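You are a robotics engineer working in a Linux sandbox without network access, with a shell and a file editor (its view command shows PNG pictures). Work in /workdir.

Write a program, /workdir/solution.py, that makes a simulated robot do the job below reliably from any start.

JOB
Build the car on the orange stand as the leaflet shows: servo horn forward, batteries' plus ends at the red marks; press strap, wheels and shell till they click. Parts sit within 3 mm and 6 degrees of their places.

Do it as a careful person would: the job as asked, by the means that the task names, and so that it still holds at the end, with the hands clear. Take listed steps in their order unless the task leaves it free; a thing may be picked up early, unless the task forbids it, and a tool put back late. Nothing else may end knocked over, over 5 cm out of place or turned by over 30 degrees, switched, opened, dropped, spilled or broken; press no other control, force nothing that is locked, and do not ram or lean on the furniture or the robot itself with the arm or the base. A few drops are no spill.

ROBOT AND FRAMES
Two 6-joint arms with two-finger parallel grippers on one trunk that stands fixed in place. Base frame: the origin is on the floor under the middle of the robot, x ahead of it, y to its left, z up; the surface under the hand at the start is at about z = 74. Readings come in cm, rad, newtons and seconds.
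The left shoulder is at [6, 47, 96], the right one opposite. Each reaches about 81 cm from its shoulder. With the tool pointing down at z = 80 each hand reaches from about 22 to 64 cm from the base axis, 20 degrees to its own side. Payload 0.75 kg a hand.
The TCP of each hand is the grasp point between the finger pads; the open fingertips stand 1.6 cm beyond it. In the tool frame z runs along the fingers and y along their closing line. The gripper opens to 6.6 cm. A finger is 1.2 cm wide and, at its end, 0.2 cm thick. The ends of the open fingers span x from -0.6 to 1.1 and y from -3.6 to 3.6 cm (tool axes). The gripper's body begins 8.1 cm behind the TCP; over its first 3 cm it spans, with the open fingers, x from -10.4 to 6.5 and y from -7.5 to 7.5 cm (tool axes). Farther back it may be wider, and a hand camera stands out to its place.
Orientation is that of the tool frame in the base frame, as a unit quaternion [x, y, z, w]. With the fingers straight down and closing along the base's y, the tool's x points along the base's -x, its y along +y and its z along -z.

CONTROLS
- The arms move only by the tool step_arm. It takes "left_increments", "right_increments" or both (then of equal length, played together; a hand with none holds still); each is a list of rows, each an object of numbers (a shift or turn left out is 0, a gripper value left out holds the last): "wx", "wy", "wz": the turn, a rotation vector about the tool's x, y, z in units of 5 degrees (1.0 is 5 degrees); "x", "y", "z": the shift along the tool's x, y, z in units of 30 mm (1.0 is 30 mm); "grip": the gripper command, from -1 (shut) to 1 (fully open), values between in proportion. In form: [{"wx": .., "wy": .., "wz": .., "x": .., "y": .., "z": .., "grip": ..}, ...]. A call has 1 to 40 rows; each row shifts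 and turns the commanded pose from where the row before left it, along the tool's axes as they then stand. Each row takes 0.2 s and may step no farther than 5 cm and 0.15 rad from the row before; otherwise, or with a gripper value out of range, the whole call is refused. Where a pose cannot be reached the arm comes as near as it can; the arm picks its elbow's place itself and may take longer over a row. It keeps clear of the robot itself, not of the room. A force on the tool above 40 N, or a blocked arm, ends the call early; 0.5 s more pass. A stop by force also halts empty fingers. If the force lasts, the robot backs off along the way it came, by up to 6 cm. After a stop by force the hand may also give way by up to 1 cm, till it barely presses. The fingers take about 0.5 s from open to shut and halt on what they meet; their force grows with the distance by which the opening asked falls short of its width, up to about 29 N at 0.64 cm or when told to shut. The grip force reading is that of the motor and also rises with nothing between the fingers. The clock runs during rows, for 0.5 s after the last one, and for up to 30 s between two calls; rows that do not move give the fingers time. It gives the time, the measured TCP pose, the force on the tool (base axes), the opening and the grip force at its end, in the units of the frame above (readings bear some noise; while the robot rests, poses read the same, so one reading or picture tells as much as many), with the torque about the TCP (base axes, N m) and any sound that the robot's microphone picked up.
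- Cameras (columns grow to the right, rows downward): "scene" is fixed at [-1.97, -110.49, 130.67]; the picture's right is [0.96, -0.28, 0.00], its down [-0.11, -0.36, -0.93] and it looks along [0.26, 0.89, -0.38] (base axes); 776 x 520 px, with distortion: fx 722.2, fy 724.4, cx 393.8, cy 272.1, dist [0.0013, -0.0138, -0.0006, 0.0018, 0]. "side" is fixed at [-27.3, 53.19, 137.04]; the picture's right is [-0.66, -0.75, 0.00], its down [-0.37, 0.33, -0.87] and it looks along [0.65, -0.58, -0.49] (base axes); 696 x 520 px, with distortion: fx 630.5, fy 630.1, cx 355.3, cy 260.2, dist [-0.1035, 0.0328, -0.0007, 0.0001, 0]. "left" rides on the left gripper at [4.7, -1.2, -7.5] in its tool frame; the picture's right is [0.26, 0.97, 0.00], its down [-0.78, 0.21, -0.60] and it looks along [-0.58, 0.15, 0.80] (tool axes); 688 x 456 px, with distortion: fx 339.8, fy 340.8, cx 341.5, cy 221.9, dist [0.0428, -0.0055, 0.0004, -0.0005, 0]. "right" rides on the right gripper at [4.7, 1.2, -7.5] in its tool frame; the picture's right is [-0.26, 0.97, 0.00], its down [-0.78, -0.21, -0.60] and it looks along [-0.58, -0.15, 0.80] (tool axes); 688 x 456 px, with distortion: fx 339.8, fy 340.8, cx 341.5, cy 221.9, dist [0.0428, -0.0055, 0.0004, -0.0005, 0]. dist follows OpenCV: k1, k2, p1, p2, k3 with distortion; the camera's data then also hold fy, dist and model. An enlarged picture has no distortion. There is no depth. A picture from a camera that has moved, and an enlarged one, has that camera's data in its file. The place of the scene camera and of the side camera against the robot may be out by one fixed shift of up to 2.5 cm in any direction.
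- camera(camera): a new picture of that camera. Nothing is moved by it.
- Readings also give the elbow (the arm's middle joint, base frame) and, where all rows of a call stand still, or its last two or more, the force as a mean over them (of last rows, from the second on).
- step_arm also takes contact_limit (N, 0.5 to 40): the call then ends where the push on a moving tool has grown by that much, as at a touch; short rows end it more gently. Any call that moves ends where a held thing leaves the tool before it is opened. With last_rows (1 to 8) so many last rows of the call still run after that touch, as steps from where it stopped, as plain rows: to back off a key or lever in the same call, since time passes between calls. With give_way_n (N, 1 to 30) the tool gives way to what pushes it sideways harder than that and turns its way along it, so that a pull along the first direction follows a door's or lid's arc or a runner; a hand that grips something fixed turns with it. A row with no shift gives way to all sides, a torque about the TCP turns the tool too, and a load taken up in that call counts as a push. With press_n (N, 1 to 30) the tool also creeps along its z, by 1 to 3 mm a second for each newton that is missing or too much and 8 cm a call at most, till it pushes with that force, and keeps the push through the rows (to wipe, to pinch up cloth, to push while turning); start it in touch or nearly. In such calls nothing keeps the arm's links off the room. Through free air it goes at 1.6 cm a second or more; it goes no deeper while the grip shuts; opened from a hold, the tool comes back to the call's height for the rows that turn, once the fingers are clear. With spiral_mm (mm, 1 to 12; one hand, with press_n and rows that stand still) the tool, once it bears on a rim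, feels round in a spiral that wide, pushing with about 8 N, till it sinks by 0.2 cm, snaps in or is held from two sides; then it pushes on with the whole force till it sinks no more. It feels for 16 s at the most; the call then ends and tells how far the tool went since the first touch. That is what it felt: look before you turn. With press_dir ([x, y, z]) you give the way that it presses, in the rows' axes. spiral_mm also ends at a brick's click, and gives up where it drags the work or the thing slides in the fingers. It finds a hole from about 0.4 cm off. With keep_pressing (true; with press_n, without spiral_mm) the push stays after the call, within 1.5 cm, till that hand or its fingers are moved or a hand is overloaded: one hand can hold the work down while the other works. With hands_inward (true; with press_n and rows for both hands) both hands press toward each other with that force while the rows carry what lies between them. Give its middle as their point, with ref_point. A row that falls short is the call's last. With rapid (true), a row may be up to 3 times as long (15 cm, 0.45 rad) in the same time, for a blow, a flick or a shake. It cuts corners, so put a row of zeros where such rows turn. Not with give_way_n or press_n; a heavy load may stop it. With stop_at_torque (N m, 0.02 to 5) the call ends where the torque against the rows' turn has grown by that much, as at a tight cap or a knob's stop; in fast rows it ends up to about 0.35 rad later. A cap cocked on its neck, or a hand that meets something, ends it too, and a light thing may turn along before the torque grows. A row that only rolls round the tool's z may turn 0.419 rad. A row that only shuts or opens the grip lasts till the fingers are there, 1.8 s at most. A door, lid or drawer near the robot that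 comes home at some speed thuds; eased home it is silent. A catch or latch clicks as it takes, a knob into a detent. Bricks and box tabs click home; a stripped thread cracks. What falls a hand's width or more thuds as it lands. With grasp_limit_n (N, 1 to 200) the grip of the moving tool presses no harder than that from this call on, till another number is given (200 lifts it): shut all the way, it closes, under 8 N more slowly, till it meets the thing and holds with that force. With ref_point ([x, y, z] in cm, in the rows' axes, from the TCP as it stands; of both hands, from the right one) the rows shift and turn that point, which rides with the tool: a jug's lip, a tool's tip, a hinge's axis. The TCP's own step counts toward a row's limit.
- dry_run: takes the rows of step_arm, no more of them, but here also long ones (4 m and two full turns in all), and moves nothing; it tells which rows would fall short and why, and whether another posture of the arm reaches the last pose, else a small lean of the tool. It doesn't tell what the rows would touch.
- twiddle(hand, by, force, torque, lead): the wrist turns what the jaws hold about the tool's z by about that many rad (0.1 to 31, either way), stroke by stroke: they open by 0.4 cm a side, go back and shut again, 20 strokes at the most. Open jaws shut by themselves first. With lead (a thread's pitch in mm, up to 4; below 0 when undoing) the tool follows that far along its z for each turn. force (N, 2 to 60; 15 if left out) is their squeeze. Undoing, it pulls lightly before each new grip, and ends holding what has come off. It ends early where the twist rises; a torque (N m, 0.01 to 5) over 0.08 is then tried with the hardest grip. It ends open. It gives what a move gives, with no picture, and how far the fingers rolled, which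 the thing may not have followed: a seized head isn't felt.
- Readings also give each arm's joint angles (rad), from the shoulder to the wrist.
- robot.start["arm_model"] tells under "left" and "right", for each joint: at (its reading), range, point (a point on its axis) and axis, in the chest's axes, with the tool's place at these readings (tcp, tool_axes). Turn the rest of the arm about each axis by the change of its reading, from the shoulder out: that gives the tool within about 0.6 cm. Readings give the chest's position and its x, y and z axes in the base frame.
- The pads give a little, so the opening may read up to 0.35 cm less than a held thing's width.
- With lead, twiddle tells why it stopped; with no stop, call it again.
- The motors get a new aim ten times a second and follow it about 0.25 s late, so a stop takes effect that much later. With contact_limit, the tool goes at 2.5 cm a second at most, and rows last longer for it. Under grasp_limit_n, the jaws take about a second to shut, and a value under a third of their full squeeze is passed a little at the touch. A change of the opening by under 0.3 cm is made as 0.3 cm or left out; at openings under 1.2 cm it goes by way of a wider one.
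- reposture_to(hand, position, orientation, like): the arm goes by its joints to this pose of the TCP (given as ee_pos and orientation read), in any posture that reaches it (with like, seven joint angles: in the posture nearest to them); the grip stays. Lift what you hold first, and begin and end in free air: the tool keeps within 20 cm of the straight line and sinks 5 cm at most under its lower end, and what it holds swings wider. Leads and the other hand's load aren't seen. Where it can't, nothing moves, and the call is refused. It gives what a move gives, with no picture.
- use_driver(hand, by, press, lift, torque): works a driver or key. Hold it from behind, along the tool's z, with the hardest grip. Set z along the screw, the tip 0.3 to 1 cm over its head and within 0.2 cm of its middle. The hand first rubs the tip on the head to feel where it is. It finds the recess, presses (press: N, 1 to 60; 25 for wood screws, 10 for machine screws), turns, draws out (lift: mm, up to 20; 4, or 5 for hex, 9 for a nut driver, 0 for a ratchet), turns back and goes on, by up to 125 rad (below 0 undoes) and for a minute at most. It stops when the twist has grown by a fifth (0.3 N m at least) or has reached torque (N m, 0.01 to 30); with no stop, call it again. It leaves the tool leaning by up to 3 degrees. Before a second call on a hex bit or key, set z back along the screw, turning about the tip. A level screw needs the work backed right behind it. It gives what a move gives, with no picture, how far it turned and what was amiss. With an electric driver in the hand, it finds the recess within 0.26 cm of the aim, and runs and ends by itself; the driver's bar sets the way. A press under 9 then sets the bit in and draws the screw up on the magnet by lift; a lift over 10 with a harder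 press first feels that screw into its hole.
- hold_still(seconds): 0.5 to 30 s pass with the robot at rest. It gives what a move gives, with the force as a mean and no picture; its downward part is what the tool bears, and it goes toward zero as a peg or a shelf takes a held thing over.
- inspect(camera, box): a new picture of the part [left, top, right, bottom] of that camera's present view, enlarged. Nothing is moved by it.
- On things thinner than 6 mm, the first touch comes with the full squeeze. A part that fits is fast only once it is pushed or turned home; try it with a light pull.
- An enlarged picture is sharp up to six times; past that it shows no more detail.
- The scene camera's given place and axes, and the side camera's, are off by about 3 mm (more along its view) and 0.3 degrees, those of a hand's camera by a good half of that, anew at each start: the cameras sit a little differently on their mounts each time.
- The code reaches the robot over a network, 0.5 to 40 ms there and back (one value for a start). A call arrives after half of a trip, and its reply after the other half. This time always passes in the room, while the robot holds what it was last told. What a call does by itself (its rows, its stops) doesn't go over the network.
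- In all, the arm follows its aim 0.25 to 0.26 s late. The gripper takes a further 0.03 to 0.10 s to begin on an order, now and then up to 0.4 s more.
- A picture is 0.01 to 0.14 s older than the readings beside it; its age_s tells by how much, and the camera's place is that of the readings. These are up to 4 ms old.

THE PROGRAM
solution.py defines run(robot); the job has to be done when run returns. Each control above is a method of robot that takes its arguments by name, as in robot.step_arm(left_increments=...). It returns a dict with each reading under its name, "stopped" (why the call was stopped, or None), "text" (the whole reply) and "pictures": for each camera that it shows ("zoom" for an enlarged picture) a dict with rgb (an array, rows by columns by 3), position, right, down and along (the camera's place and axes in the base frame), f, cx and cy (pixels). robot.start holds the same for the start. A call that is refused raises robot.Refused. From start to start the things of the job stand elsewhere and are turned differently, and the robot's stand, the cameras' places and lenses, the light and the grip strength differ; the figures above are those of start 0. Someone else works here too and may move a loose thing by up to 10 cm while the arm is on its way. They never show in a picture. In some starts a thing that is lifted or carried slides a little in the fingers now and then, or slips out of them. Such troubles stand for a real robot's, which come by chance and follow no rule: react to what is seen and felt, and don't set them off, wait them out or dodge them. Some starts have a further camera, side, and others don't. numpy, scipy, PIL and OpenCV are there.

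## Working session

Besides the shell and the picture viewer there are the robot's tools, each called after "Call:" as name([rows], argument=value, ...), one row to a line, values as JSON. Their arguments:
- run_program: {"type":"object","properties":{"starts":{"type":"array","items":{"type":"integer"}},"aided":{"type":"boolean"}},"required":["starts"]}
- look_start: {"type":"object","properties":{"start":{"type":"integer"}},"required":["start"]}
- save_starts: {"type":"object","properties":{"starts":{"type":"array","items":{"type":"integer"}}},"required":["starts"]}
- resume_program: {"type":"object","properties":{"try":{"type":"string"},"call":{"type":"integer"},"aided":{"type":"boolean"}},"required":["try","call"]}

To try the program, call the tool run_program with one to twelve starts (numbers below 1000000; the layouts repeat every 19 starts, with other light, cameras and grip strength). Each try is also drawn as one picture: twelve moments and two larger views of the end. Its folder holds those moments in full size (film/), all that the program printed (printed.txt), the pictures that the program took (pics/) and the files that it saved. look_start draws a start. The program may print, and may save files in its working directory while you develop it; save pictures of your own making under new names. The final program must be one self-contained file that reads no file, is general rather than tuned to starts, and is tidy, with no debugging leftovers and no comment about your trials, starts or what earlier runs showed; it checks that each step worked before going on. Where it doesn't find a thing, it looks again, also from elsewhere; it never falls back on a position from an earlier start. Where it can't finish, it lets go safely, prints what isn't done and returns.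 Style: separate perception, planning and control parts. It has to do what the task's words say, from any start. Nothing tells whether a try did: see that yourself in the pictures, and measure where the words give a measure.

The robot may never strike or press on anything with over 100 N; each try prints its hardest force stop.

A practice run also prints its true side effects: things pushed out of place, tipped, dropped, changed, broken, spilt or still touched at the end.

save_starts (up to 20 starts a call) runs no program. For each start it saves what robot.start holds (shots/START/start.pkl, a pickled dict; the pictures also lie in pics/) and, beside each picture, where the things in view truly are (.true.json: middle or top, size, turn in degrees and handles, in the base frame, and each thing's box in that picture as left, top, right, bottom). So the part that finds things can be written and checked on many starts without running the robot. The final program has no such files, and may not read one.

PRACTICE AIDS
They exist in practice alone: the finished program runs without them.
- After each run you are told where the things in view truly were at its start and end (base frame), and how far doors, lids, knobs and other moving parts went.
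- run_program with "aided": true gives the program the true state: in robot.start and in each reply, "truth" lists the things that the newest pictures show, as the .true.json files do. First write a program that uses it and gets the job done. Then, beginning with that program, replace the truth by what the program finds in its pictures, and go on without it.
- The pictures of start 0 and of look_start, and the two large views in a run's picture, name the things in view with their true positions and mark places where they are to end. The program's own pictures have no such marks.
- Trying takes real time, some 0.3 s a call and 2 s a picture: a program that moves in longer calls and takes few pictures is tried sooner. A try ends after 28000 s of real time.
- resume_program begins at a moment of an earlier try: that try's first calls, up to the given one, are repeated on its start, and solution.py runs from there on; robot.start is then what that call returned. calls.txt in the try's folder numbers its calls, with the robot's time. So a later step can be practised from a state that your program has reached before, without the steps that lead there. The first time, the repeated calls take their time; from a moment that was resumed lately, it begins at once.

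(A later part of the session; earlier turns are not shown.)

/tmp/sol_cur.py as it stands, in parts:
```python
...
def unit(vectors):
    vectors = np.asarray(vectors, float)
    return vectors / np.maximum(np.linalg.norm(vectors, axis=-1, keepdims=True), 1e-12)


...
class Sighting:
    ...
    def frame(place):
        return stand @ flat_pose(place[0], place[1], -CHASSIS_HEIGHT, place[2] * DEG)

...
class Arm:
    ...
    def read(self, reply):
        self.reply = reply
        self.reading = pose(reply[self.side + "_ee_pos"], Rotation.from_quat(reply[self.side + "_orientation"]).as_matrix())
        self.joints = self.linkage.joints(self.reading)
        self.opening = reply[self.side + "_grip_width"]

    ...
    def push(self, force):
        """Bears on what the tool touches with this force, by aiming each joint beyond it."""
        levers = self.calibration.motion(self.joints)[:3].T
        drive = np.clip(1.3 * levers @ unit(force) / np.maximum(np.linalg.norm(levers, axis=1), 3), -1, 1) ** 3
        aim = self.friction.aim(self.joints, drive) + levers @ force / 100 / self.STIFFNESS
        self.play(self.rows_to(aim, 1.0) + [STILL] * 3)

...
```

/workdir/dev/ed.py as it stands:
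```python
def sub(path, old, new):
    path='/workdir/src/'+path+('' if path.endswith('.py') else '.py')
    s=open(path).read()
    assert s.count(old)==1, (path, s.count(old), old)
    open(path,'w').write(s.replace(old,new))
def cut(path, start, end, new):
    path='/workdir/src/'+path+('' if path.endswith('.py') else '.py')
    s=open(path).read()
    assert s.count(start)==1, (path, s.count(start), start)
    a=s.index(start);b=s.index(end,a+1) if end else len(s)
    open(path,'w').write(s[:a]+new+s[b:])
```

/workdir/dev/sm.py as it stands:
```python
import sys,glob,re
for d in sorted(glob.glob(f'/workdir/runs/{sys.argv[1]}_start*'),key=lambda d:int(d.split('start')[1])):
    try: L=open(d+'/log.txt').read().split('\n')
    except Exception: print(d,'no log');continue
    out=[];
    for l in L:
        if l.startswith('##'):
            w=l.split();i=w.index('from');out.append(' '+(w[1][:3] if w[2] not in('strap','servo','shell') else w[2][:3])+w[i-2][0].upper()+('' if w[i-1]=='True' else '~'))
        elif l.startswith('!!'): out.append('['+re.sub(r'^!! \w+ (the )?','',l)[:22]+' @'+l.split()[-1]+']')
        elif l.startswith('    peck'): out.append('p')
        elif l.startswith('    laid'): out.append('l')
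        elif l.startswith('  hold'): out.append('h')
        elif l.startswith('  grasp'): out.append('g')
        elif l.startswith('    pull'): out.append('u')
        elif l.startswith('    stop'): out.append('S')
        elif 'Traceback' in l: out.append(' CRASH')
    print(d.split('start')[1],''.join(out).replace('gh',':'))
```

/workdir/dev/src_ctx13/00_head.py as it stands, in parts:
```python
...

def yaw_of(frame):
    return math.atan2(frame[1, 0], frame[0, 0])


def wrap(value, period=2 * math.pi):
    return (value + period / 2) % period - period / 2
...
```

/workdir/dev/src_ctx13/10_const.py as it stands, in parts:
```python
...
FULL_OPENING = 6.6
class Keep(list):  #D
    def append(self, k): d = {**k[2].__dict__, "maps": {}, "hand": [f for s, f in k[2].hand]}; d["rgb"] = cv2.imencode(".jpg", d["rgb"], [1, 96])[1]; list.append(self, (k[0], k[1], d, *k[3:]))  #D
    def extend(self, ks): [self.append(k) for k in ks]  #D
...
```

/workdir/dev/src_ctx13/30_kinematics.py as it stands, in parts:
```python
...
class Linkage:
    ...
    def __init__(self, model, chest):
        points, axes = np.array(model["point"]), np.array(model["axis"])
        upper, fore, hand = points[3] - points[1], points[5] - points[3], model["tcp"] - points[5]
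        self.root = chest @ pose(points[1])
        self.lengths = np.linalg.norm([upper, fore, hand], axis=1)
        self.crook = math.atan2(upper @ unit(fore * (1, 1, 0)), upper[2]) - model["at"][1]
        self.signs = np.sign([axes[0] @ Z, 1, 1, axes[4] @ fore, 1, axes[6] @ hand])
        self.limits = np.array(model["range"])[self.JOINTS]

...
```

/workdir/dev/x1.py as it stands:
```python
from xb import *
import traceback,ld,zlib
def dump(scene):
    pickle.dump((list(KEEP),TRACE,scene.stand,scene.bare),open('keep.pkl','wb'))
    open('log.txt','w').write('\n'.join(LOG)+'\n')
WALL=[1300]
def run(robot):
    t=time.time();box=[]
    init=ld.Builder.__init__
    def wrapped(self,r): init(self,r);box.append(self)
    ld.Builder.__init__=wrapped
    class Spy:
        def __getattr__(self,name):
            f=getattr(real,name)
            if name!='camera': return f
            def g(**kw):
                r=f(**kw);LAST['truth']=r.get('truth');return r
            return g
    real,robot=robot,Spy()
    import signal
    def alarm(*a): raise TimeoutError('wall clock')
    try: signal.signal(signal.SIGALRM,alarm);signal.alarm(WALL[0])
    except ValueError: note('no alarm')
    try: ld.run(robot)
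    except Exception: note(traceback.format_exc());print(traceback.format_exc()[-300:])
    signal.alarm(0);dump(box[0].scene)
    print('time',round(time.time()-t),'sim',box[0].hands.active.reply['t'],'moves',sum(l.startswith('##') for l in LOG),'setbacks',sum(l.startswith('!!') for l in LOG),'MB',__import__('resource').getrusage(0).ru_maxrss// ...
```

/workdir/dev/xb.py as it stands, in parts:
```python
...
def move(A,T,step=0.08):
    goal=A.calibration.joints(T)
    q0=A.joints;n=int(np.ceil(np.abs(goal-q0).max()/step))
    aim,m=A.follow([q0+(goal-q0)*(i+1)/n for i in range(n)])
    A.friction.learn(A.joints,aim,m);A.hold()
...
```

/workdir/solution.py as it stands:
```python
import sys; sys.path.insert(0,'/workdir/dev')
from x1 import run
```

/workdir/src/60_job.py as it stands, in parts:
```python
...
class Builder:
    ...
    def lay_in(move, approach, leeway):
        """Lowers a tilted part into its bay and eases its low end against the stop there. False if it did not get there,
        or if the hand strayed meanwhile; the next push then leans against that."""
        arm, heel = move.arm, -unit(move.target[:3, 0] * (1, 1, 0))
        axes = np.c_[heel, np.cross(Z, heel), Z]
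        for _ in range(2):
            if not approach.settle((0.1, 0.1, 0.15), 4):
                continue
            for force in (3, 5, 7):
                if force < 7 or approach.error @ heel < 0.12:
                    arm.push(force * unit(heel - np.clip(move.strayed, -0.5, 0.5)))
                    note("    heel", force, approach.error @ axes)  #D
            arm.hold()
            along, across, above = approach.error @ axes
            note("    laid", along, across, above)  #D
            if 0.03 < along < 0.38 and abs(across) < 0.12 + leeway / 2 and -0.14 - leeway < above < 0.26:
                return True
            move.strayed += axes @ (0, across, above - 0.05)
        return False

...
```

Call:
run_program(starts=[181,182,183,184], aided=true)

```text
start 181: the program ran to its end; ended at 1028 s after 569 calls; force stops 0; side effects: none; picture: runs/051_start181/film.png
truly, at the start (base frame, cm): club motor middle [29.2, -16.6, 74.8], turned 141.0 degrees; steering servo middle [46.7, -3.7, 74.9], turned 30.0 degrees; race battery middle [48.5, -29.6, 74.9], turned 90.0 degrees; race battery middle [48.5, -33.8, 74.9], turned 90.0 degrees; race battery middle [48.5, -38.0, 74.9], turned 90.0 degrees; race battery middle [48.5, -42.2, 74.9], turned 90.0 degrees; motor strap middle [36.6, -8.6, 74.6], turned -173.0 degrees; race wheel middle [34.5, -29.7, 75.6], turned 0.0 degrees; race wheel middle [34.5, -34.3, 75.6], turned 0.0 degrees; race wheel middle [34.5, 4.3, 75.6], turned 180.0 degrees; race wheel middle [34.5, -0.3, 75.6], turned 180.0 degrees; blue body shell middle [40.1, 16.5, 75.9], turned -82.0 degrees; model car leaflet middle [61.4, -15.0, 88.3], turned -90.0 degrees; white paint pot middle [58.8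, -62.8, 76.2], turned -87.0 degrees; red paint pot middle [63.5, -60.5, 76.2], turned -110.0 degrees; green paint pot middle [58.0, -68.0, 76.2], turned -85.0 degrees
truly, at the end (base frame, cm): club motor middle [47.1, -15.0, 80.0], turned -180.0 degrees; steering servo middle [39.1, -15.0, 80.2], turned 90.0 degrees; race battery middle [42.7, -13.0, 79.8], turned 90.0 degrees; race battery middle [42.8, -14.3, 79.8], turned -90.0 degrees; race battery middle [42.7, -15.7, 79.8], turned 90.0 degrees; race battery middle [42.7, -17.1, 79.8], turned -90.0 degrees; motor strap middle [46.8, -15.0, 80.4], turned 91.0 degrees; race wheel middle [39.1, -18.0, 80.0], turned 0.0 degrees; race wheel middle [48.5, -18.0, 80.0], turned 0.0 degrees; race wheel middle [48.5, -12.0, 80.0], turned -180.0 degrees; race wheel middle [39.1, -12.0, 80.0], turned 180.0 degrees; blue body shell middle [43.7, -15.0, 81.1], turned 90.0 degrees; white paint pot middle [58.8, -62.8, 76.2], turned -87.0 degrees; green paint pot middle [58.0, -68.0, 76.2], turned -85.0 degrees; red paint pot middle [63.5, -60.5, 76.2], turned -110.0 degrees; blue paint pot middle [64.2, -65.0, 76.2], turned -115.0 degrees
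The car is built.
time 553 sim 1027.6 moves 14 setbacks 1 MB 261

start 182: the program ran to its end; ended at 878 s after 502 calls; force stops 0; side effects: none; picture: runs/051_start182/film.png
truly, at the start (base frame, cm): club motor middle [30.6, -9.4, 74.8], turned 179.0 degrees; steering servo middle [43.3, -3.6, 74.9], turned 54.0 degrees; race battery middle [43.5, -29.6, 74.9], turned 90.0 degrees; race battery middle [43.5, -33.8, 74.9], turned 90.0 degrees; race battery middle [43.5, -38.0, 74.9], turned 90.0 degrees; race battery middle [43.5, -42.2, 74.9], turned 90.0 degrees; motor strap middle [35.3, -27.1, 74.6], turned -175.0 degrees; race wheel middle [29.5, -29.7, 75.6], turned 0.0 degrees; race wheel middle [29.5, -34.3, 75.6], turned 0.0 degrees; race wheel middle [29.5, 4.3, 75.6], turned 180.0 degrees; race wheel middle [29.5, -0.3, 75.6], turned 180.0 degrees; blue body shell middle [38.1, 15.8, 75.9], turned -31.0 degrees; model car leaflet middle [56.4, -15.0, 88.3], turned -90.0 degrees; white paint pot middle [53.8, -62.8, 76.2], turned -87.0 degrees; red paint pot middle [58.5, -60.5, 76.2], turned -110.0 degrees; blue paint pot middle [59.2, -65.0, 76.2], turned -115.0 degrees
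truly, at the end (base frame, cm): club motor middle [42.1, -15.0, 80.0], turned -180.0 degrees; steering servo middle [34.0, -15.0, 80.2], turned 91.0 degrees; race battery middle [37.8, -14.3, 79.8], turned -90.0 degrees; race battery middle [37.7, -13.0, 79.8], turned 90.0 degrees; race battery middle [37.7, -15.7, 79.8], turned 90.0 degrees; race battery middle [37.8, -17.0, 79.8], turned -90.0 degrees; motor strap middle [41.8, -15.0, 80.4], turned 90.0 degrees; race wheel middle [34.1, -18.0, 80.0], turned 0.0 degrees; race wheel middle [43.5, -18.0, 80.0], turned 0.0 degrees; race wheel middle [43.5, -12.0, 80.0], turned -180.0 degrees; race wheel middle [34.1, -12.0, 80.0], turned 180.0 degrees; blue body shell middle [38.7, -15.0, 81.1], turned 90.0 degrees; white paint pot middle [53.8, -62.8, 76.2], turned -87.0 degrees; green paint pot middle [53.0, -68.0, 76.2], turned -85.0 degrees; red paint pot middle [58.5, -60.5, 76.2], turned -110.0 degrees; blue paint pot middle [59.2, -65.0, 76.2], turned -115.0 degrees
The car is built.
time 483 sim 878.0 moves 14 setbacks 1 MB 272

start 183: the program ran to its end; ended at 950 s after 514 calls; force stops 0; side effects: none; picture: runs/051_start183/film.png
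truly, at the start (base frame, cm): club motor middle [50.1, 0.3, 74.8], turned -166.0 degrees; steering servo middle [36.9, -8.8, 74.9], turned -175.0 degrees; race battery middle [53.5, -29.6, 74.9], turned 90.0 degrees; race battery middle [53.5, -33.8, 74.9], turned 90.0 degrees; race battery middle [53.5, -38.0, 74.9], turned 90.0 degrees; race battery middle [53.5, -42.2, 74.9], turned 90.0 degrees; motor strap middle [32.8, -1.9, 74.6], turned -10.0 degrees; race wheel middle [39.5, -29.7, 75.6], turned 0.0 degrees; race wheel middle [39.5, -34.3, 75.6], turned 0.0 degrees; race wheel middle [39.5, 4.3, 75.6], turned 180.0 degrees; race wheel middle [39.5, -0.3, 75.6], turned 180.0 degrees; blue body shell middle [58.0, 18.1, 75.9], turned -1.0 degrees; model car leaflet middle [65.6, -19.4, 88.3], turned -89.0 degrees
truly, at the end (base frame, cm): club motor middle [52.2, -15.0, 80.0], turned -180.0 degrees; steering servo middle [44.0, -15.0, 80.2], turned 90.0 degrees; race battery middle [47.8, -17.1, 79.8], turned -90.0 degrees; race battery middle [47.8, -14.3, 79.8], turned -90.0 degrees; race battery middle [47.7, -12.9, 79.8], turned 90.0 degrees; race battery middle [47.7, -15.6, 79.8], turned 90.0 degrees; motor strap middle [51.8, -15.0, 80.4], turned -89.0 degrees; race wheel middle [44.1, -18.0, 80.0], turned 0.0 degrees; race wheel middle [53.5, -18.0, 80.0], turned 0.0 degrees; race wheel middle [53.5, -12.0, 80.0], turned -180.0 degrees; race wheel middle [44.1, -12.0, 80.0], turned -180.0 degrees; blue body shell middle [48.7, -15.0, 81.1], turned 90.0 degrees; white paint pot middle [63.8, -62.8, 76.2], turned -87.0 degrees; green paint pot middle [63.0, -68.0, 76.2], turned -85.0 degrees; model car leaflet middle [65.6, -19.4, 88.3], turned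 -89.0 degrees
The car is built.
time 519 sim 950.0 moves 15 setbacks 1 MB 277

start 184: the program ran to its end; ended at 1471 s after 807 calls; force stops 0; side effects: none; picture: runs/051_start184/film.png
truly, at the start (base frame, cm): club motor middle [36.4, 13.9, 74.8], turned -9.0 degrees; steering servo middle [49.0, -1.7, 74.9], turned 13.0 degrees; race battery middle [53.5, -24.6, 74.9], turned 90.0 degrees; race battery middle [53.5, -28.8, 74.9], turned 90.0 degrees; race battery middle [53.5, -33.0, 74.9], turned 90.0 degrees; race battery middle [53.5, -37.2, 74.9], turned 90.0 degrees; motor strap middle [53.3, 3.7, 74.6], turned -114.0 degrees; race wheel middle [39.5, -24.7, 75.6], turned 0.0 degrees; race wheel middle [39.5, -29.3, 75.6], turned 0.0 degrees; race wheel middle [39.5, 9.3, 75.6], turned 180.0 degrees; race wheel middle [39.5, 4.7, 75.6], turned 180.0 degrees; blue body shell middle [51.2, 22.3, 75.9], turned -52.0 degrees; model car leaflet middle [66.4, -10.0, 88.3], turned -90.0 degrees
truly, at the end (base frame, cm): club motor middle [52.1, -10.0, 80.0], turned 179.0 degrees; steering servo middle [44.0, -10.0, 80.2], turned 90.0 degrees; race battery middle [47.7, -10.7, 79.8], turned 90.0 degrees; race battery middle [47.7, -7.9, 79.8], turned 90.0 degrees; race battery middle [47.8, -9.3, 79.8], turned -90.0 degrees; race battery middle [47.8, -12.1, 79.8], turned -90.0 degrees; motor strap middle [51.8, -10.0, 80.4], turned -90.0 degrees; race wheel middle [44.1, -13.0, 80.0], turned 0.0 degrees; race wheel middle [53.5, -13.0, 80.0], turned 0.0 degrees; race wheel middle [53.5, -7.0, 80.0], turned -180.0 degrees; race wheel middle [44.1, -7.0, 80.0], turned -180.0 degrees; blue body shell middle [48.7,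 -10.0, 81.1], turned 90.0 degrees; white paint pot middle [63.8, -57.8, 76.2], turned -87.0 degrees; green paint pot middle [63.0, -63.0, 76.2], turned -85.0 degrees
The car is built.
time 743 sim 1471.0 moves 18 setbacks 2 MB 277
```

```bash
cd /workdir; python dev/sm.py 051 | cut -c1-400
```

```text
181  motR:l strR:p serR:p batR:l batR:l batR:l batR:l froR:p reaR:pppp froR:[wheel does not go in c @308]h froR:p reaR:p sheL~: sheR:p
182  motR:l strR:p serR:p batR[battery has moved call @94] batR:ll batR:l batR:l batR:l froR:p reaR:p froR:p reaR:p sheL~: sheR:p
183  motR:l strR:p serR:p batR:l batR:l batR:l batR:l froR:p reaR:p froR:p reaR:ppp sheL~: sheR[shell has moved call 3 @334] sheL~: sheR:p
184  motL~: motR:hl motR:l strL~: strR:p serR:p batR:llhlhllh[battery does not go in @326]h batR:l batR:l batR:l batR:l froR:[wheel does not go in c @460]h froR:p reaR:p froR:p reaR:p sheL~: sheR:p
```

```bash
cd /workdir; cut -c1-170 runs/051_start184/log.txt | awk '/^## battery in bay 1/{p=1} /^## battery in bay 3/{p=0} p' | grep -v "stand" | head -120;  cut -c1-170 runs/051_start184/log.txt | awk '/^## front left/{p=1} /^## rear left/{p=0} p' | grep -v settle | head -30; echo 181;  cut -c1-170 runs/051_start181/log.txt | awk '/^## front right/{p=1} /^## rear right/{p=0} p' | grep -v settle | head -12
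```

```text
## battery in bay 1 right True from [ 54.04 -36.16  74.92] to [ 48.03 -11.07  80.32] cost 0.47 call 191
   see battery [ 54.1  -36.2   74.92] yaw 0 up 1.00  0.94 0.79 1.00
    settle [ 0.15 -0.03  0.18]
    settle [-0.02  0.08  0.11]
    settle [ 0.21 -0.08 -0.33]
    settle [-0.12 -0.02 -0.01]
    settle [-0.19  0.01  0.08]
    settle [ 0.18 -0.    0.07]
    settle [-0.25  0.03 -0.14]
    settle [ 0.22 -0.11  0.12]
    settle [-0.23 -0.02 -0.17]
    settle [0.02 0.03 0.16]
    settle [-0.13  0.04 -0.08]
    settle [-0.2   0.07  0.01]
    settle [ 0.09 -0.02 -0.07]
    settle [ 0.03 -0.   -0.05]
  grasp 0.90 1.04 from 2.84 [ 0.03  0.01 -0.05]
  route 2 44 [79.7 87.  87.  87.  87.  87.  87.  87.  87. ]
  hold [ 0.04 -0.01 -0.01] [-0.1  -1.92  0.42] 0.82 0.27 0.99
  room 0.54 0.24
    settle [ 0.25  0.01 -0.06]
    settle [0.07 0.08 0.16]
    settle [ 0.   -0.05 -0.1 ]
    settle [ 0.01 -0.05 -0.1 ]
    heel 3 [ 0.54 -0.22  0.13]
    heel 5 [ 1.34 -0.54  0.16]
    laid 1.31 -0.54 0.02
    settle [ 0.03 -0.01 -0.08]
    settle [ 0.06 -0.04 -0.08]
    heel 3 [0.49 0.23 0.09]
    heel 5 [0.95 0.4  0.2 ]
    laid 1.08 0.39 0.23
  hold [-0.1  -0.05  0.07] [ 0.05  4.03 -0.63] 0.88 0.37 0.98
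  room 0.62 0.63
    settle [-0.08 -0.02  0.12]
    settle [-0.07 -0.02  0.19]
    settle [ 0.06  0.18 -0.03]
    settle [ 0.13 -0.08 -0.19]
    settle [-0.06  0.08  0.05]
    settle [-0.11  0.15  0.16]
    settle [-0.1   0.08  0.11]
    settle [-0.15  0.11 -0.1 ]
    settle [ 0.17 -0.02 -0.17]
    settle [-0.   -0.02  0.04]
    settle [ 0.06 -0.07  0.04]
    heel 3 [ 0.14  0.04 -0.03]
    heel 5 [ 0.14  0.18 -0.11]
    laid 0.10 0.20 -0.16
  hold [-0.01  0.   -0.02] [0.03 0.92 0.3 ] 0.83 0.32 0.98
  room 0.60 0.82
    settle [-0.04 -0.07  0.19]
    settle [ 0.06  0.16 -0.01]
    settle [ 0.11 -0.07 -0.14]
    settle [ 0.03 -0.01 -0.11]
    settle [ 0.03 -0.01 -0.1 ]
    heel 3 [ 0.37 -0.17  0.08]
    heel 5 [ 1.13 -0.48  0.17]
    laid 1.17 -0.50 0.01
    settle [0.01 0.13 0.14]
    settle [ 0.14 -0.07 -0.2 ]
    settle [ 0.   -0.02  0.02]
    settle [ 0.07 -0.02  0.05]
    heel 3 [ 0.09  0.18 -0.05]
    heel 5 [ 0.11  0.47 -0.08]
    heel 7 [ 0.12  0.86 -0.06]
    laid 0.04 0.87 -0.30
  hold [-0.06 -0.01  0.06] [-0.07 -1.47  0.  ] 0.83 0.24 0.98
  room 0.66 0.54
    settle [ 0.12 -0.09 -0.18]
    settle [-0.24  0.18  0.13]
    settle [ 0.1  -0.14 -0.25]
    settle [-0.04 -0.26  0.  ]
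    settle [ 0.03 -0.14 -0.02]
    settle [-0.12 -0.    0.09]
    settle [-0.02  0.16  0.15]
    settle [-0.02  0.16  0.28]
!! Setback the battery does not go in call 326
  route 2 44 [85.7 87.  87.  87.  87.  87.  87.  87.  84.6]
  hold [-0.05  0.01  0.08] [ 0.03  0.89 -0.2 ] 0.79 0.52 0.99
    settle [-0.01 -0.03 -0.01]
    settle [-0.01 -0.03  0.  ]
## battery in bay 1 right True from [ 54.1  -36.2   74.92] to [ 48.01 -11.07  80.31] cost 0.48 call 337
   see battery [ 53.92 -36.34  74.92] yaw 0 up 1.00  0.96 0.72 1.00
    settle [-0.04  0.03 -0.01]
    settle [-0.02  0.03  0.  ]
  grasp 0.90 1.04 from 2.84 [-0.04  0.06 -0.01]
  route 2 44 [79.6 87.  87.  87.  87.  87.  87.  87.  87. ]
  hold [-0.04 -0.02  0.07] [-0.15 -3.03 -0.06] 0.90 0.25 0.98
  room 0.57 0.24
    settle [-0.04 -0.01  0.11]
    settle [-0.09  0.03  0.09]
    heel 3 [ 0.25 -0.12  0.07]
    heel 5 [ 0.28 -0.09  0.08]
    laid 0.24 -0.09 0.09
  seated battery in bay 1 [-0.01  0.02  0.03] 0.05 0.93 0.61 1.00 [(-12.0, 79.8, 90)]
## front left wheel right True from [ 39.97 -23.65  75.63] to [ 44.57 -12.    80.06] cost 1.38 call 449
   see wheel [ 39.99 -23.72  75.63] yaw -179 up 1.00  0.97 0.99 1.00
   spokes 1.38 4.39 40
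  grasp 2.40 2.48 from 4.28 [ 0.07 -0.07  0.03]
  route 4 9 [77.5 77.5 77.5 77.5 77.5 79.4 81.3 81.3 81.3]
  hold [-0.03  0.   -0.16] [-0.11  1.06 -0.53] 0.98 0.86 0.99
   spokes 0.96 4.86 40
  stand [-0.01  0.03 -0.05] 0.21 0.76 [0.54 0.35 0.4  0.36 0.38]
  room 0.08 0.34
!! Setback the wheel does not go in call 460
  route 2 6 [81.3 80.4 79.6 78.9 78.2 77.5]
  hold [ 0.01 -0.    0.01] [-0.15  0.93  0.2 ] 0.97 0.94 1.00
   spokes 1.38 4.99 40
## front left wheel right True from [ 39.99 -23.72  75.63] to [ 44.57 -11.99  80.04] cost 1.38 call 470
   see wheel [ 39.96 -23.7   75.61] yaw -179 up 1.00  0.98 0.99 1.00
   spokes 1.43 4.81 40
  grasp 2.40 2.48 from 4.28 [-0.04 -0.02 -0.04]
  route 4 9 [77.5 77.5 77.5 77.5 77.5 79.4 81.4 81.4 81.4]
  hold [-0.05 -0.   -0.06] [-0.06  0.54  0.14] 0.96 0.79 0.99
   spokes 0.94 4.72 40
  stand [-0.01  0.02 -0.04] 0.30 0.76 [0.55 0.35 0.38 0.37 0.37]
  room 0.23 0.34
    peck [ 0.02 -0.13  0.01] [array([0.19, 0.01, 0.14]), array([0.12, 0.06, 0.13])]
    push [ 0.03 -0.08  0.03] [2.0, -5.3, 0.0] 
    press 8 [ 0.05 -0.09  0.02] [-4.7, -14.8, -0.8] 
    press 11 [-0.01  0.04  0.04] [1.1, -9.4, 2.6] snap
181
## front right wheel right True from [34.   -0.31 75.63] to [ 38.56 -11.99  80.04] cost 1.46 call 285
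   see wheel [33.98 -0.26 75.63] yaw 0 up 1.00  0.87 0.99 1.00
   spokes -0.96 -3.88 40
  grasp 2.38 2.48 from 4.28 [-0.01 -0.13 -0.1 ]
  route 4 9 [77.4 77.4 77.4 77.4 77.4 79.4 81.4 81.4 81.4]
  hold [ 0.04 -0.   -0.37] [0.17 1.4  0.16] 0.87 0.70 0.98
   spokes -0.54 -3.99 40
  stand [-0.01  0.02  0.01] -0.08 0.86 [0.61 0.37 0.32 0.42 0.45]
  room 0.06 0.31
!! Setback the wheel does not go in call 308
  route 2 6 [81.6 80.8 80.  79.2 78.3 77.4]
  hold [-0.04 -0.01  0.04] [ 0.   -1.62 -0.19] 0.78 1.00 1.00
```

```bash
cd /workdir; cat > dev/e.py <<'E'
from ed import *
sub('60_job.py','''            for force in (3, 5, 7):
                if force < 7 or approach.error @ heel < 0.12:
                    arm.push(force * unit(heel - np.clip(move.strayed, -0.5, 0.5)))''','''            for force, reach in ((3, 0.38), (5, 0.38), (7, 0.12)):
                if (np.abs(approach.error @ axes)[:2] < (reach, 0.25)).all():
                    arm.push(force * unit(heel - np.clip(move.strayed, -0.5, 0.5)))''')
sub('60_job.py','''            move.strayed += axes @ (0, across, above - 0.05)
''','''            move.strayed += axes @ np.clip((0, across, above - 0.05), -0.25, 0.25) * (along < 0.45)
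''')
E
dev/r e.py; sed -n '/def lay_in/,/return False/p' src/60_job.py; cat dev/x3.py
```

```text
    def lay_in(move, approach, leeway):
        """Lowers a tilted part into its bay and eases its low end against the stop there. False if it did not get there,
        or if the hand strayed meanwhile; the next push then leans against that."""
        arm, heel = move.arm, -unit(move.target[:3, 0] * (1, 1, 0))
        axes = np.c_[heel, np.cross(Z, heel), Z]
        for _ in range(2):
            if not approach.settle((0.1, 0.1, 0.15), 4):
                continue
            for force, reach in ((3, 0.38), (5, 0.38), (7, 0.12)):
                if (np.abs(approach.error @ axes)[:2] < (reach, 0.25)).all():
                    arm.push(force * unit(heel - np.clip(move.strayed, -0.5, 0.5)))
                    note("    heel", force, approach.error @ axes)  #D
            arm.hold()
            along, across, above = approach.error @ axes
            note("    laid", along, across, above)  #D
            if 0.03 < along < 0.38 and abs(across) < 0.12 + leeway / 2 and -0.14 - leeway < above < 0.26:
                return True
            move.strayed += axes @ np.clip((0, across, above - 0.05), -0.25, 0.25) * (along < 0.45)
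        return False
"""dev harness: forced drops"""
from xb import *
import traceback,ld,x1
CFG=dict(kinds=None,only=None,seed=0,modes=('late','hover'),limit=8,times=1)
class Done(Exception): pass
def truth(robot,name,S):
    out={}
    for cam in ('scene','side','left','right'):
        try: r=robot.camera(camera=cam)
        except Exception: continue
        for t in r.get('truth') or []:
            if name in t['name'].split()[-1]: out[tuple(t['centre'])]=(*(np.array(t['centre'])-S).round(1).tolist(),t.get('tilt'),t.get('yaw'))
    return list(out.values())
PER={}
def run(robot):
    for n in PER:
        if pickle.load(open(f'/workdir/shots/{n}/start.pkl','rb'))['left_ee_pos']==robot.start['left_ee_pos']: CFG.update(PER[n]);note('@@ cfg',n,PER[n])
    rng=np.random.default_rng(int(abs(robot.start['left_ee_pos'][0]*100))+CFG['seed']);drops={};box=[]
    travel=ld.Hands.travel;play=ld.Arm.play;advance=ld.Builder.advance;undone=ld.Scene.undone;rehearse=ld.Approach.rehearse;state={};skipped=set()
    def S():
        s=state['b'].scene.stand[:3,3];return np.array([round((s[0]-38.7)/5)*5+38.7,round(s[1]/5)*5,74])
    def und(self): return [s for s in undone(self) if s not in skipped and (CFG['only'] is None or s.kind.name in CFG['only'])]
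    def adv(self,step):
        state['step']=step;state['b']=self;state[step]=state.get(step,0)+1
        if state[step]>CFG['limit']*CFG['times'] and self.move is None:
            note('@@ SKIP',step.title,truth(robot,step.kind.name,S()));skipped.add(step)
            for p in list(self.scene.loose(step.kind)):
                if not p.propped or p.frame[2,3]>76 or abs(p.frame[1,3]-S()[1])<9: p.step=step;self.scene.fixtures.append((p.kind.shape,p.frame));break
            else:
                p=Part(step.kind,self.scene.stand@step.seat);p.step=step;self.scene.parts.append(p)
            return
        advance(self,step)
    def due():
        step=state.get('step');mv=state['b'].move if step else None
        if mv is None or mv.step is None or drops.get(step,0)>=CFG['times'] or (CFG['kinds'] and step.kind.name not in CFG['kinds']): return None
        if state.get('move') is not mv: state['move']=mv;state['mode']=rng.choice(CFG['modes'])
        return state['mode']
    def trav(self,arm,goal,load=None,opening=None):
        state['arm']=load is not None and due() in ('late','carry')
        try: travel(self,arm,goal,load,opening)
        finally: state['arm']=False
    def reh(self,end):
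        state['arm']=due()=='hover'
        try: rehearse(self,end)
        finally: state['arm']=False
    def pl(self,rows):
        if state.get('arm') and len(rows)>5:
            state['arm']=False;step=state['step'];drops[step]=drops.get(step,0)+1
            k=int(rng.integers(max(1,len(rows)-8) if state['mode']=='late' else 1,len(rows)-3));rows=[dict(r) for r in rows[:k+3]];w=self.opening
            rows[k].update(grip_row(w+0.9));play(self,rows+[STILL]*3);self.sync();play(self,[grip_row(0)])
            note('@@ drop',step.title,state['mode'],'tool',(inverse(state['b'].scene.stand)@self.tool)[:3,3],truth(robot,step.kind.name,S()),'t',round(time.time()-t0))
            raise Interrupted('forced drop')
        play(self,rows)
    t0=time.time()
    ld.Hands.travel=trav;ld.Arm.play=pl;ld.Builder.advance=adv;ld.Scene.undone=und;ld.Approach.rehearse=reh;ld.Scout.LOOKS=8
    x1.run(robot)
```

Call:
run_program(starts=[185,186,187,188], aided=true)

```text
start 185: the program ran to its end; ended at 1119 s after 598 calls; force stops 0; side effects: none; picture: runs/052_start185/film.png
truly, at the start (base frame, cm): club motor middle [34.3, 0.0, 74.8], turned -159.0 degrees; steering servo middle [45.3, 19.1, 74.9], turned -10.0 degrees; race battery middle [53.5, -19.6, 74.9], turned 90.0 degrees; race battery middle [53.5, -23.8, 74.9], turned 90.0 degrees; race battery middle [53.5, -28.0, 74.9], turned 90.0 degrees; race battery middle [53.5, -32.2, 74.9], turned 90.0 degrees; motor strap middle [49.4, 7.6, 74.6], turned 41.0 degrees; race wheel middle [39.5, -19.7, 75.6], turned 0.0 degrees; race wheel middle [39.5, -24.3, 75.6], turned 0.0 degrees; race wheel middle [39.5, 14.3, 75.6], turned -180.0 degrees; race wheel middle [39.5, 9.7, 75.6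], turned -180.0 degrees; blue body shell middle [56.8, 30.2, 75.9], turned 6.0 degrees; model car leaflet middle [65.4, -7.3, 88.3], turned -88.0 degrees
truly, at the end (base frame, cm): club motor middle [52.1, -5.0, 80.0], turned 180.0 degrees; steering servo middle [44.0, -5.0, 80.2], turned 90.0 degrees; race battery middle [47.7, -2.9, 79.8], turned 90.0 degrees; race battery middle [47.7, -4.3, 79.8], turned -90.0 degrees; race battery middle [47.7, -5.7, 79.8], turned 90.0 degrees; race battery middle [47.8, -7.0, 79.8], turned -90.0 degrees; motor strap middle [51.8, -5.0, 80.4], turned -90.0 degrees; race wheel middle [44.1, -8.0, 80.0], turned 0.0 degrees; race wheel middle [53.5, -8.0, 80.0], turned 0.0 degrees; race wheel middle [44.1, -2.0, 80.0], turned -180.0 degrees; race wheel middle [53.5, -2.0, 80.0], turned -180.0 degrees; blue body shell middle [48.7, -5.0, 81.1], turned 90.0 degrees; white paint pot middle [63.8, -52.8, 76.2], turned -87.0 degrees; green paint pot middle [63.0, -58.0, 76.2], turned -85.0 degrees; junior prize cup middle [56.5, -72.5, 78.9], turned -81.0 degrees; red paint pot middle [68.5, -50.5, 76.2], turned -110.0 degrees
The car is built.
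time 595 sim 1118.7 moves 17 setbacks 1 MB 274

start 186: the program ran to its end; ended at 983 s after 527 calls; force stops 0; side effects: none; picture: runs/052_start186/film.png
truly, at the start (base frame, cm): club motor middle [26.8, 20.1, 74.8], turned -81.0 degrees; steering servo middle [29.4, -0.8, 74.9], turned 119.0 degrees; race battery middle [43.5, -24.6, 74.9], turned 90.0 degrees; race battery middle [43.5, -28.8, 74.9], turned 90.0 degrees; race battery middle [43.5, -33.0, 74.9], turned 90.0 degrees; race battery middle [43.5, -37.2, 74.9], turned 90.0 degrees; motor strap middle [37.3, -1.7, 74.6], turned -47.0 degrees; race wheel middle [29.5, -24.7, 75.6], turned 0.0 degrees; race wheel middle [29.5, -29.3, 75.6], turned 0.0 degrees; race wheel middle [29.5, 9.3, 75.6], turned 180.0 degrees; race wheel middle [29.5, 4.7, 75.6], turned 180.0 degrees; blue body shell middle [36.2, 34.7, 75.9], turned -73.0 degrees; model car leaflet middle [56.4, -6.0, 88.3], turned -89.0 degrees
truly, at the end (base frame, cm): club motor middle [42.1, -10.0, 80.0], turned -180.0 degrees; steering servo middle [34.0, -10.0, 80.2], turned 90.0 degrees; race battery middle [37.8, -10.7, 79.8], turned 90.0 degrees; race battery middle [37.7, -8.0, 79.8], turned 90.0 degrees; race battery middle [37.8, -12.1, 79.8], turned -90.0 degrees; race battery middle [37.8, -9.3, 79.8], turned -90.0 degrees; motor strap middle [41.8, -10.0, 80.4], turned -90.0 degrees; race wheel middle [34.1, -13.0, 80.0], turned 0.0 degrees; race wheel middle [43.5, -13.0, 80.0], turned 0.0 degrees; race wheel middle [43.5, -7.0, 80.0], turned -180.0 degrees; race wheel middle [34.1, -7.0, 80.0], turned 180.0 degrees; blue body shell middle [38.7, -10.0, 81.1], turned 89.0 degrees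; white paint pot middle [53.8, -57.8, 76.2], turned -87.0 degrees; green paint pot middle [53.0, -63.0, 76.2], turned -85.0 degrees; red paint pot middle [58.5, -55.5, 76.2], turned -110.0 degrees; blue paint pot middle [59.2, -60.0, 76.2], turned -115.0 degrees
The car is built.
time 534 sim 983.0 moves 14 setbacks 0 MB 249

start 187: the program ran to its end; ended at 982 s after 549 calls; force stops 0; side effects: none; picture: runs/052_start187/film.png
truly, at the start (base frame, cm): club motor middle [39.8, -19.7, 74.8], turned -104.0 degrees; steering servo middle [36.3, -2.2, 74.9], turned 102.0 degrees; race battery middle [43.5, -24.6, 74.9], turned 90.0 degrees; race battery middle [43.5, -28.8, 74.9], turned 90.0 degrees; race battery middle [43.5, -33.0, 74.9], turned 90.0 degrees; race battery middle [43.5, -37.2, 74.9], turned 90.0 degrees; motor strap middle [39.9, 10.4, 74.6], turned 33.0 degrees; race wheel middle [29.5, -24.7, 75.6], turned 0.0 degrees; race wheel middle [29.5, -29.3, 75.6], turned 0.0 degrees; race wheel middle [29.5, 9.3, 75.6], turned -180.0 degrees; race wheel middle [29.5, 4.7, 75.6], turned -180.0 degrees; blue body shell middle [37.6, 24.3, 75.9], turned 156.0 degrees; model car leaflet middle [56.4, -10.0, 88.3], turned -90.0 degrees
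truly, at the end (base frame, cm): club motor middle [42.2, -10.0, 80.0], turned -179.0 degrees; steering servo middle [34.0, -10.0, 80.2], turned 90.0 degrees; race battery middle [37.8, -9.3, 79.8], turned -90.0 degrees; race battery middle [37.7, -7.9, 79.8], turned 90.0 degrees; race battery middle [37.7, -10.7, 79.8], turned 90.0 degrees; race battery middle [37.7, -12.0, 79.8], turned -90.0 degrees; motor strap middle [41.8, -10.0, 80.4], turned -89.0 degrees; race wheel middle [34.1, -13.0, 80.0], turned 0.0 degrees; race wheel middle [43.5, -13.0, 80.0], turned 0.0 degrees; race wheel middle [43.5, -7.0, 80.0], turned -180.0 degrees; race wheel middle [34.1, -7.0, 80.0], turned -180.0 degrees; blue body shell middle [38.7, -10.0, 81.1], turned 89.0 degrees; white paint pot middle [53.8, -57.8, 76.2], turned -87.0 degrees; green paint pot middle [53.0, -63.0, 76.2], turned -85.0 degrees; red paint pot middle [58.5, -55.5, 76.2], turned -110.0 degrees; blue paint pot middle [59.2, -60.0, 76.2], turned -115.0 degrees
The car is built.
time 543 sim 981.8 moves 14 setbacks 0 MB 275

start 188: the program ran to its end; ended at 942 s after 534 calls; force stops 4, the hardest at 40 N; side effects: none; picture: runs/052_start188/film.png
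truly, at the start (base frame, cm): club motor middle [24.2, 6.7, 74.8], turned -21.0 degrees; steering servo middle [41.4, 18.4, 74.9], turned 35.0 degrees; race battery middle [43.5, -14.6, 74.9], turned 90.0 degrees; race battery middle [43.5, -18.8, 74.9], turned 90.0 degrees; race battery middle [43.5, -23.0, 74.9], turned 90.0 degrees; race battery middle [43.5, -27.2, 74.9], turned 90.0 degrees; motor strap middle [32.5, 10.1, 74.6], turned 79.0 degrees; race wheel middle [29.5, -14.7, 75.6], turned 0.0 degrees; race wheel middle [29.5, -19.3, 75.6], turned 0.0 degrees; race wheel middle [29.5, 19.3, 75.6], turned 180.0 degrees; race wheel middle [29.5, 14.7, 75.6], turned 180.0 degrees; blue body shell middle [34.9, 35.1, 75.9], turned -122.0 degrees; model car leaflet middle [55.5, -2.4, 88.3], turned -88.0 degrees
truly, at the end (base frame, cm): club motor middle [42.1, 0.0, 80.0], turned -180.0 degrees; steering servo middle [34.0, 0.0, 80.2], turned 90.0 degrees; race battery middle [37.7, -0.6, 79.8], turned 90.0 degrees; race battery middle [37.7, 2.1, 79.8], turned 90.0 degrees; race battery middle [37.8, 0.7, 79.8], turned -90.0 degrees; race battery middle [37.8, -2.0, 79.8], turned -90.0 degrees; motor strap middle [41.8, 0.0, 80.4], turned -91.0 degrees; race wheel middle [34.1, -3.0, 80.0], turned 0.0 degrees; race wheel middle [43.5, -3.0, 80.0], turned 0.0 degrees; race wheel middle [43.5, 3.0, 80.0], turned 180.0 degrees; race wheel middle [34.1, 3.0, 80.0], turned 180.0 degrees; blue body shell middle [38.7, 0.0, 81.1], turned 91.0 degrees; white paint pot middle [53.8, -47.8, 76.2], turned -87.0 degrees; green paint pot middle [53.0, -53.0, 76.2], turned -85.0 degrees; junior prize cup middle [46.5, -67.5, 78.9], turned -81.0 degrees; red paint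 pot middle [58.5, -45.5, 76.2], turned -110.0 degrees
The car is built.
time 508 sim 941.9 moves 12 setbacks 0 MB 252
```

```bash
cd /workdir; python dev/sm.py 052 | cut -c1-400
```

```text
185  motR:l strL~: strR:p serL~: serR:p batR[battery has moved call @144] batR:ll batR~: batR:l batR:l batR:lhl froR:p reaR:p froL:p reaL:p sheL~: sheR:p
186  motL~: motR:l strR:p serR:pp batR:l batR:l batR:l batR:l froR:p reaR:p froRgg:pup reaR:p sheL~: sheR:p
187  motR:l strL~: strR:pupup serR:pp batR:l batR:l batR:l batR:ll froR:p reaR:p froR:p reaR:p sheL~: sheR:p
188  motL:l strL:p serL:ppp batR:l batR:llhl batR:ll batR:l froR:p reaR:pSS froL:pS reaL:p sheL:pSup
```

```bash
cd /workdir; cut -c1-170 runs/052_start188/log.txt | awk '/^## rear left/{p=1} p' | grep -v "settle\|spokes\|route" | head -90; echo 187;  cut -c1-170 runs/052_start187/log.txt | awk '/^## motor strap right/{p=1} /^## steer/{p=0} p' | grep -v settle | head -40
```

```text
## rear left wheel right True from [ 27.99 -18.3   75.63] to [42.   -1.95 80.06] cost 0.74 call 286
   see wheel [ 27.99 -18.3   75.62] yaw -179 up 1.00  0.97 0.97 1.00
  grasp 2.39 2.48 from 4.28 [-0.09 -0.23  0.  ]
  hold [-0.04  0.   -0.2 ] [0.01 1.01 0.36] 0.98 0.82 0.99
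  stand [ 0.02  0.03 -0.03] -0.20 0.84 [0.62 0.33 0.42 0.33 0.37]
  room 0.14 0.66
    peck [ 0.09 -0.57 -0.01] [array([ 0.03, -0.07, -0.12]), array([ 0.08, -0.17, -0.04])]
    push [-0.   -0.18  0.08] [-2.9, -7.6, -2.9] 
    press 8 [ 0.02 -0.15  0.09] [-9.4, -21.0, -2.1] 
    stop stopped in row 3 (right hand): the force on the tool passed its limit at 40 N (the readings are from after the stop); the commanded pose is now the measured one
    press 11 [-0.01 -0.24  0.08] [-8.8, -8.9, -4.6] 
    stop stopped in row 6 (right hand): the force on the tool passed its limit at 40 N (the readings are from after the stop); the commanded pose is now the measured one
    press 14 [-0.02 -0.23  0.08] [-9.8, -11.9, -4.7] 
    press 17 [-0.02 -0.03  0.05] [-9.5, -27.7, -2.0] snap
## front right wheel left True from [27.99 15.67 75.63] to [32.57  4.04 80.05] cost 1.82 call 312
   see wheel [28.02 15.7  75.62] yaw 0 up 1.00  0.98 0.99 1.00
  grasp 2.38 2.48 from 4.28 [-0.05  0.03 -0.08]
  hold [-0.06  0.02 -0.04] [-0.19  0.57 -0.12] 0.97 0.75 0.98
  stand [-0.   -0.08 -0.04] -0.21 0.77 [0.56 0.34 0.37 0.37 0.42]
  room 0.28 0.28
    peck [ 0.01  0.25 -0.02] [array([-0.05, -0.01, -0.01]), array([-0.03,  0.01,  0.07])]
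    push [0.04 0.12 0.04] [3.7, -1.3, -0.5] 
    press 8 [0.06 0.09 0.03] [-2.5, 11.1, -0.2] 
    stop stopped in row 4 (left hand): the force on the tool passed its limit at 40 N (the readings are from after the stop); the commanded pose is now the measured one
    press 11 [ 0.03  0.02 -0.01] [1.6, -1.9, -1.4] snap
## rear right wheel left True from [27.99 20.27 75.63] to [42.    4.01 80.04] cost 0.74 call 339
   see wheel [28.02 20.3  75.61] yaw 0 up 1.00  0.98 0.98 1.00
  grasp 2.38 2.48 from 4.28 [-0.05  0.02  0.01]
  hold [0.02 0.01 0.03] [-0.12  0.84 -0.57] 0.98 0.84 0.98
  stand [-0.02 -0.07 -0.01] 0.03 0.78 [0.57 0.36 0.32 0.34 0.46]
  room 0.34 0.60
    peck [0.04 0.59 0.02] [array([-0.06, -0.14,  0.17]), array([ 0.02, -0.12,  0.05])]
    push [-0.06  0.28  0.1 ] [-6.3, 9.9, -2.7] 
    press 8 [-0.02  0.17  0.15] [-1.6, 9.7, -0.5] 
    press 11 [-0.    0.15  0.16] [-12.3, 27.2, -4.4] 
    press 14 [-0.03  0.08  0.1 ] [-9.1, 24.0, -2.5] snap
## body shell left True from [33.49 36.09 74.  ] to [37.19  0.98 79.21] cost 1.96 call 366
   see shell [33.48 36.13 73.99] yaw 147 up 1.00  0.94 0.74 0.69
  grasp 4.44 4.63 from 6.43 [-0.15 -0.04 -0.02]
  hold [-0.06  0.08  0.06] [-0.88 -0.23 -0.27] 0.86 0.60 0.61
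  stand [0. 0. 0.] -0.02 0.00 [0. 0. 0. 0. 0.]
  room 1.20 1.42
    peck [-0.01  0.04  0.36] [array([ 0.06, -0.07,  0.17]), array([ 0.06, -0.2 ,  0.06])]
    push [-0.    0.02  0.34] [7.0, -13.6, 10.7] 
    press 8 [-0.01  0.02  0.34] [6.8, -7.6, 12.0] 
    press 11 [-0.    0.03  0.33] [-1.5, 2.9, 13.8] 
    press 14 [-0.01  0.05  0.31] [3.2, -4.5, 17.0] 
    press 17 [-0.03  0.09  0.26] [8.6, -16.2, 19.1] 
    press 20 [-0.07  0.13  0.18] [13.4, -21.6, 22.4] 
    stop stopped in row 4 (left hand): the force on the tool passed its limit at 40 N (the readings are from after the stop); the commanded pose is now the measured one
    press 24 [-0.11  0.1   0.07] [-0.2, 0.3, -2.0] 
    pull [-0.11  0.1   0.68]
    peck [-0.08  0.07  0.34] [array([ 0.06, -0.2 ,  0.06]), array([ 0.1 , -0.04,  0.05])]
    push [-0.11  0.08  0.21] [8.8, -14.2, 10.7] 
    press 8 [-0.13  0.06  0.16] [9.3, -15.5, 13.6] 
    press 11 [-0.12  0.05  0.15] [1.1, -2.4, 12.9] 
    press 14 [-0.13  0.07  0.13] [7.8, -12.1, 16.5] 
    press 17 [-0.15  0.08 -0.02] [11.7, -18.7, 16.9] snap
187
## motor strap right True from [28.   -1.5  74.64] to [ 42.32 -11.    80.41] cost 0.60 call 61
   see strap [27.98 -1.53 74.63] yaw 90 up 1.00  0.92 0.82 1.00
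  grasp 2.38 2.43 from 4.23 [-0.04 -0.12 -0.03]
  route 4 25 [76.5 76.5 76.5 76.5 76.5 76.5 78.7 83.1 83.1]
  hold [-0.01  0.    0.03] [ 0.19 -0.03  0.47] 0.95 0.91 0.95
  stand [-0.   -0.    0.04] 0.15 0.93 [0.72 0.43 0.39 0.48 0.38]
  room 0.20 0.07
    peck [-0.06  0.03  0.16] [array([0.06, 0.19, 0.24]), array([-0.08,  0.11, -0.06])]
    push [-0.04 -0.01  0.03] [-1.0, -1.2, 8.3] 
    press 8 [-0.03 -0.02  0.03] [2.3, 2.4, 11.0] 
    press 11 [-0.03 -0.02  0.03] [4.6, 2.9, 14.2] 
    press 14 [-0.03 -0.02  0.02] [5.6, 4.3, 17.3] 
    press 17 [-0.03 -0.02  0.02] [6.1, 5.7, 19.4] 
    press 20 [-0.03 -0.03  0.02] [6.1, 7.9, 22.7] 
    press 24 [-0.01 -0.02 -0.01] [13.8, 13.7, 27.9] 
    pull [0.08 0.08 0.89]
    peck [-0.05  0.05  0.06] [array([-0.08,  0.11, -0.06]), array([ 0.04,  0.06, -0.07])]
    push [-0.06  0.03  0.01] [-0.9, -0.8, 8.2] 
    press 8 [-0.05  0.    0.03] [1.8, 1.5, 12.3] 
    press 11 [-0.05  0.    0.03] [3.8, 3.5, 15.4] 
    press 14 [-0.05  0.    0.03] [3.7, 5.9, 17.7] 
    press 17 [-0.05 -0.01  0.03] [6.6, 6.2, 20.0] 
    press 20 [-0.04 -0.02  0.02] [7.0, 6.9, 23.9] 
    press 24 [-0.04 -0.02  0.02] [14.2, 14.4, 25.3] 
    pull [-0.07 -0.04  0.84]
    peck [0.03 0.03 0.17] [array([ 0.04,  0.06, -0.07]), array([ 0.01,  0.08, -0.  ])]
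    push [0.02 0.   0.01] [6.3, 6.2, 11.6] 
    press 8 [-0.02  0.01 -0.1 ] [0.0, 2.0, 11.2] snap
```

```bash
cd /workdir/dev; cat build.py; python build.py; cd ..; wc solution.py; python -m pyflakes solution.py 2>&1 | head; python -m pycodestyle --max-line-length=150 solution.py 2>&1 | head; grep -n "note(\|KEEP\|TRACE\|#D\|LAST\|truth\|open(" solution.py | head -20; grep -n "as stop" -A6 solution.py
```

```text
import glob,re,sys
src=''.join(open(f).read() for f in sorted(glob.glob('/workdir/src/*.py')))
lines=[l for l in src.split('\n') if not l.rstrip().endswith('#D')]
out='\n'.join(lines).replace('except Interrupted as stop:','except Interrupted:')
out=re.sub(r'\n{4,}','\n\n\n',out)
out=re.sub(r'\n+(# =+\n# .*\n# =+\n)',r'\n\n\n\1',out)
out=out.rstrip('\n')+'\n'
compile(out,'solution.py','exec')
assert 'note(' not in out and 'KEEP' not in out and 'TRACE' not in out and 'LAST[' not in out
open(sys.argv[1] if len(sys.argv)>1 else '/workdir/solution.py','w').write(out)
print(len(out.split('\n')),'lines, longest',max(map(len,out.split('\n'))))
2360 lines, longest 145
  2359  14848 123067 solution.py
python3.13: No module named pyflakes
python3.13: No module named pycodestyle
```

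```bash
cd /workdir; cat > dev/un.py <<'E'
import ast,re,collections
src=open('/workdir/solution.py').read()
tree=ast.parse(src)
names=collections.Counter(re.findall(r'[A-Za-z_]\w*',src))
for n in ast.walk(tree):
    if isinstance(n,(ast.FunctionDef,ast.ClassDef)) and names[n.name]<2: print('unused def',n.name)
    if isinstance(n,ast.FunctionDef):
        loads={x.id for x in ast.walk(n) if isinstance(x,ast.Name) and isinstance(x.ctx,ast.Load)}
        stores={x.id for x in ast.walk(n) if isinstance(x,ast.Name) and isinstance(x.ctx,ast.Store)}|{a.arg for a in n.args.args}|{h.name for h in ast.walk(n) if isinstance(h,ast.ExceptHandler) and h.name}
        for s in stores-loads-{'_','self'}: print('unused local',n.name,s)
for n in tree.body:
    if isinstance(n,ast.Assign):
        for t in ast.walk(n):
            if isinstance(t,ast.Name) and isinstance(t.ctx,ast.Store) and names[t.id]<2: print('unused const',t.id)
st={x.attr for x in ast.walk(tree) if isinstance(x,ast.Attribute) and isinstance(x.ctx,ast.Store)}
ld={x.attr for x in ast.walk(tree) if isinstance(x,ast.Attribute) and isinstance(x.ctx,ast.Load)}
print('unused attr',st-ld)
E
python dev/un.py
```

```text
unused def yaw_of
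unused def run
unused attr {'signs'}
```

```bash
cd /workdir; cat > dev/e.py <<'E'
from ed import *
sub('00_head.py','''def yaw_of(frame):
    return math.atan2(frame[1, 0], frame[0, 0])


''','')
sub('10_const.py','''class Keep(list):  #D''','''def yaw_of(frame): return math.atan2(frame[1, 0], frame[0, 0])  #D
class Keep(list):  #D''')
sub('30_kinematics.py','''        self.signs = np.sign([axes[0] @ Z, 1, 1, axes[4] @ fore, 1, axes[6] @ hand])
''','')
sub('30_kinematics.py','''        points, axes = np.array(model["point"]), np.array(model["axis"])
''','''        points = np.array(model["point"])
''')
sub('60_job.py','''            move.strayed += axes @ np.clip((0, across, above - 0.05), -0.25, 0.25) * (along < 0.45)
''','''            if along < 0.45:
                move.strayed += axes @ np.clip((0, across, above - 0.05), -0.25, 0.25)
''')
E
dev/r e.py; cp solution.py /tmp/prev.py; cd dev; python build.py; cd ..; python dev/un.py; grep -n "JOINTS" solution.py; sed -n 70,90p solution.py; cp solution.py dev/sol_053.py
```

```text
2356 lines, longest 145
unused def run
unused attr set()
1204:    JOINTS = [0, 1, 3, 4, 5, 6]
1212:        self.limits = np.array(model["range"])[self.JOINTS]
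    return (value + period / 2) % period - period / 2


def unit(vectors):
    vectors = np.asarray(vectors, float)
    return vectors / np.maximum(np.linalg.norm(vectors, axis=-1, keepdims=True), 1e-12)


def tukey(residuals, reach):
    return np.clip(1 - (residuals / reach) ** 2, 0, 1) ** 2


TABLE_Z = 74.0
GRID = 2.0
MAT_COLOUR = np.array([150, 180, 195], np.float32)
REACHABLE = np.array([(18, -55), (72, 55)])
FULL_OPENING = 6.6


# ======================================================================================
# Shapes: every thing is a set of painted convex solids
```

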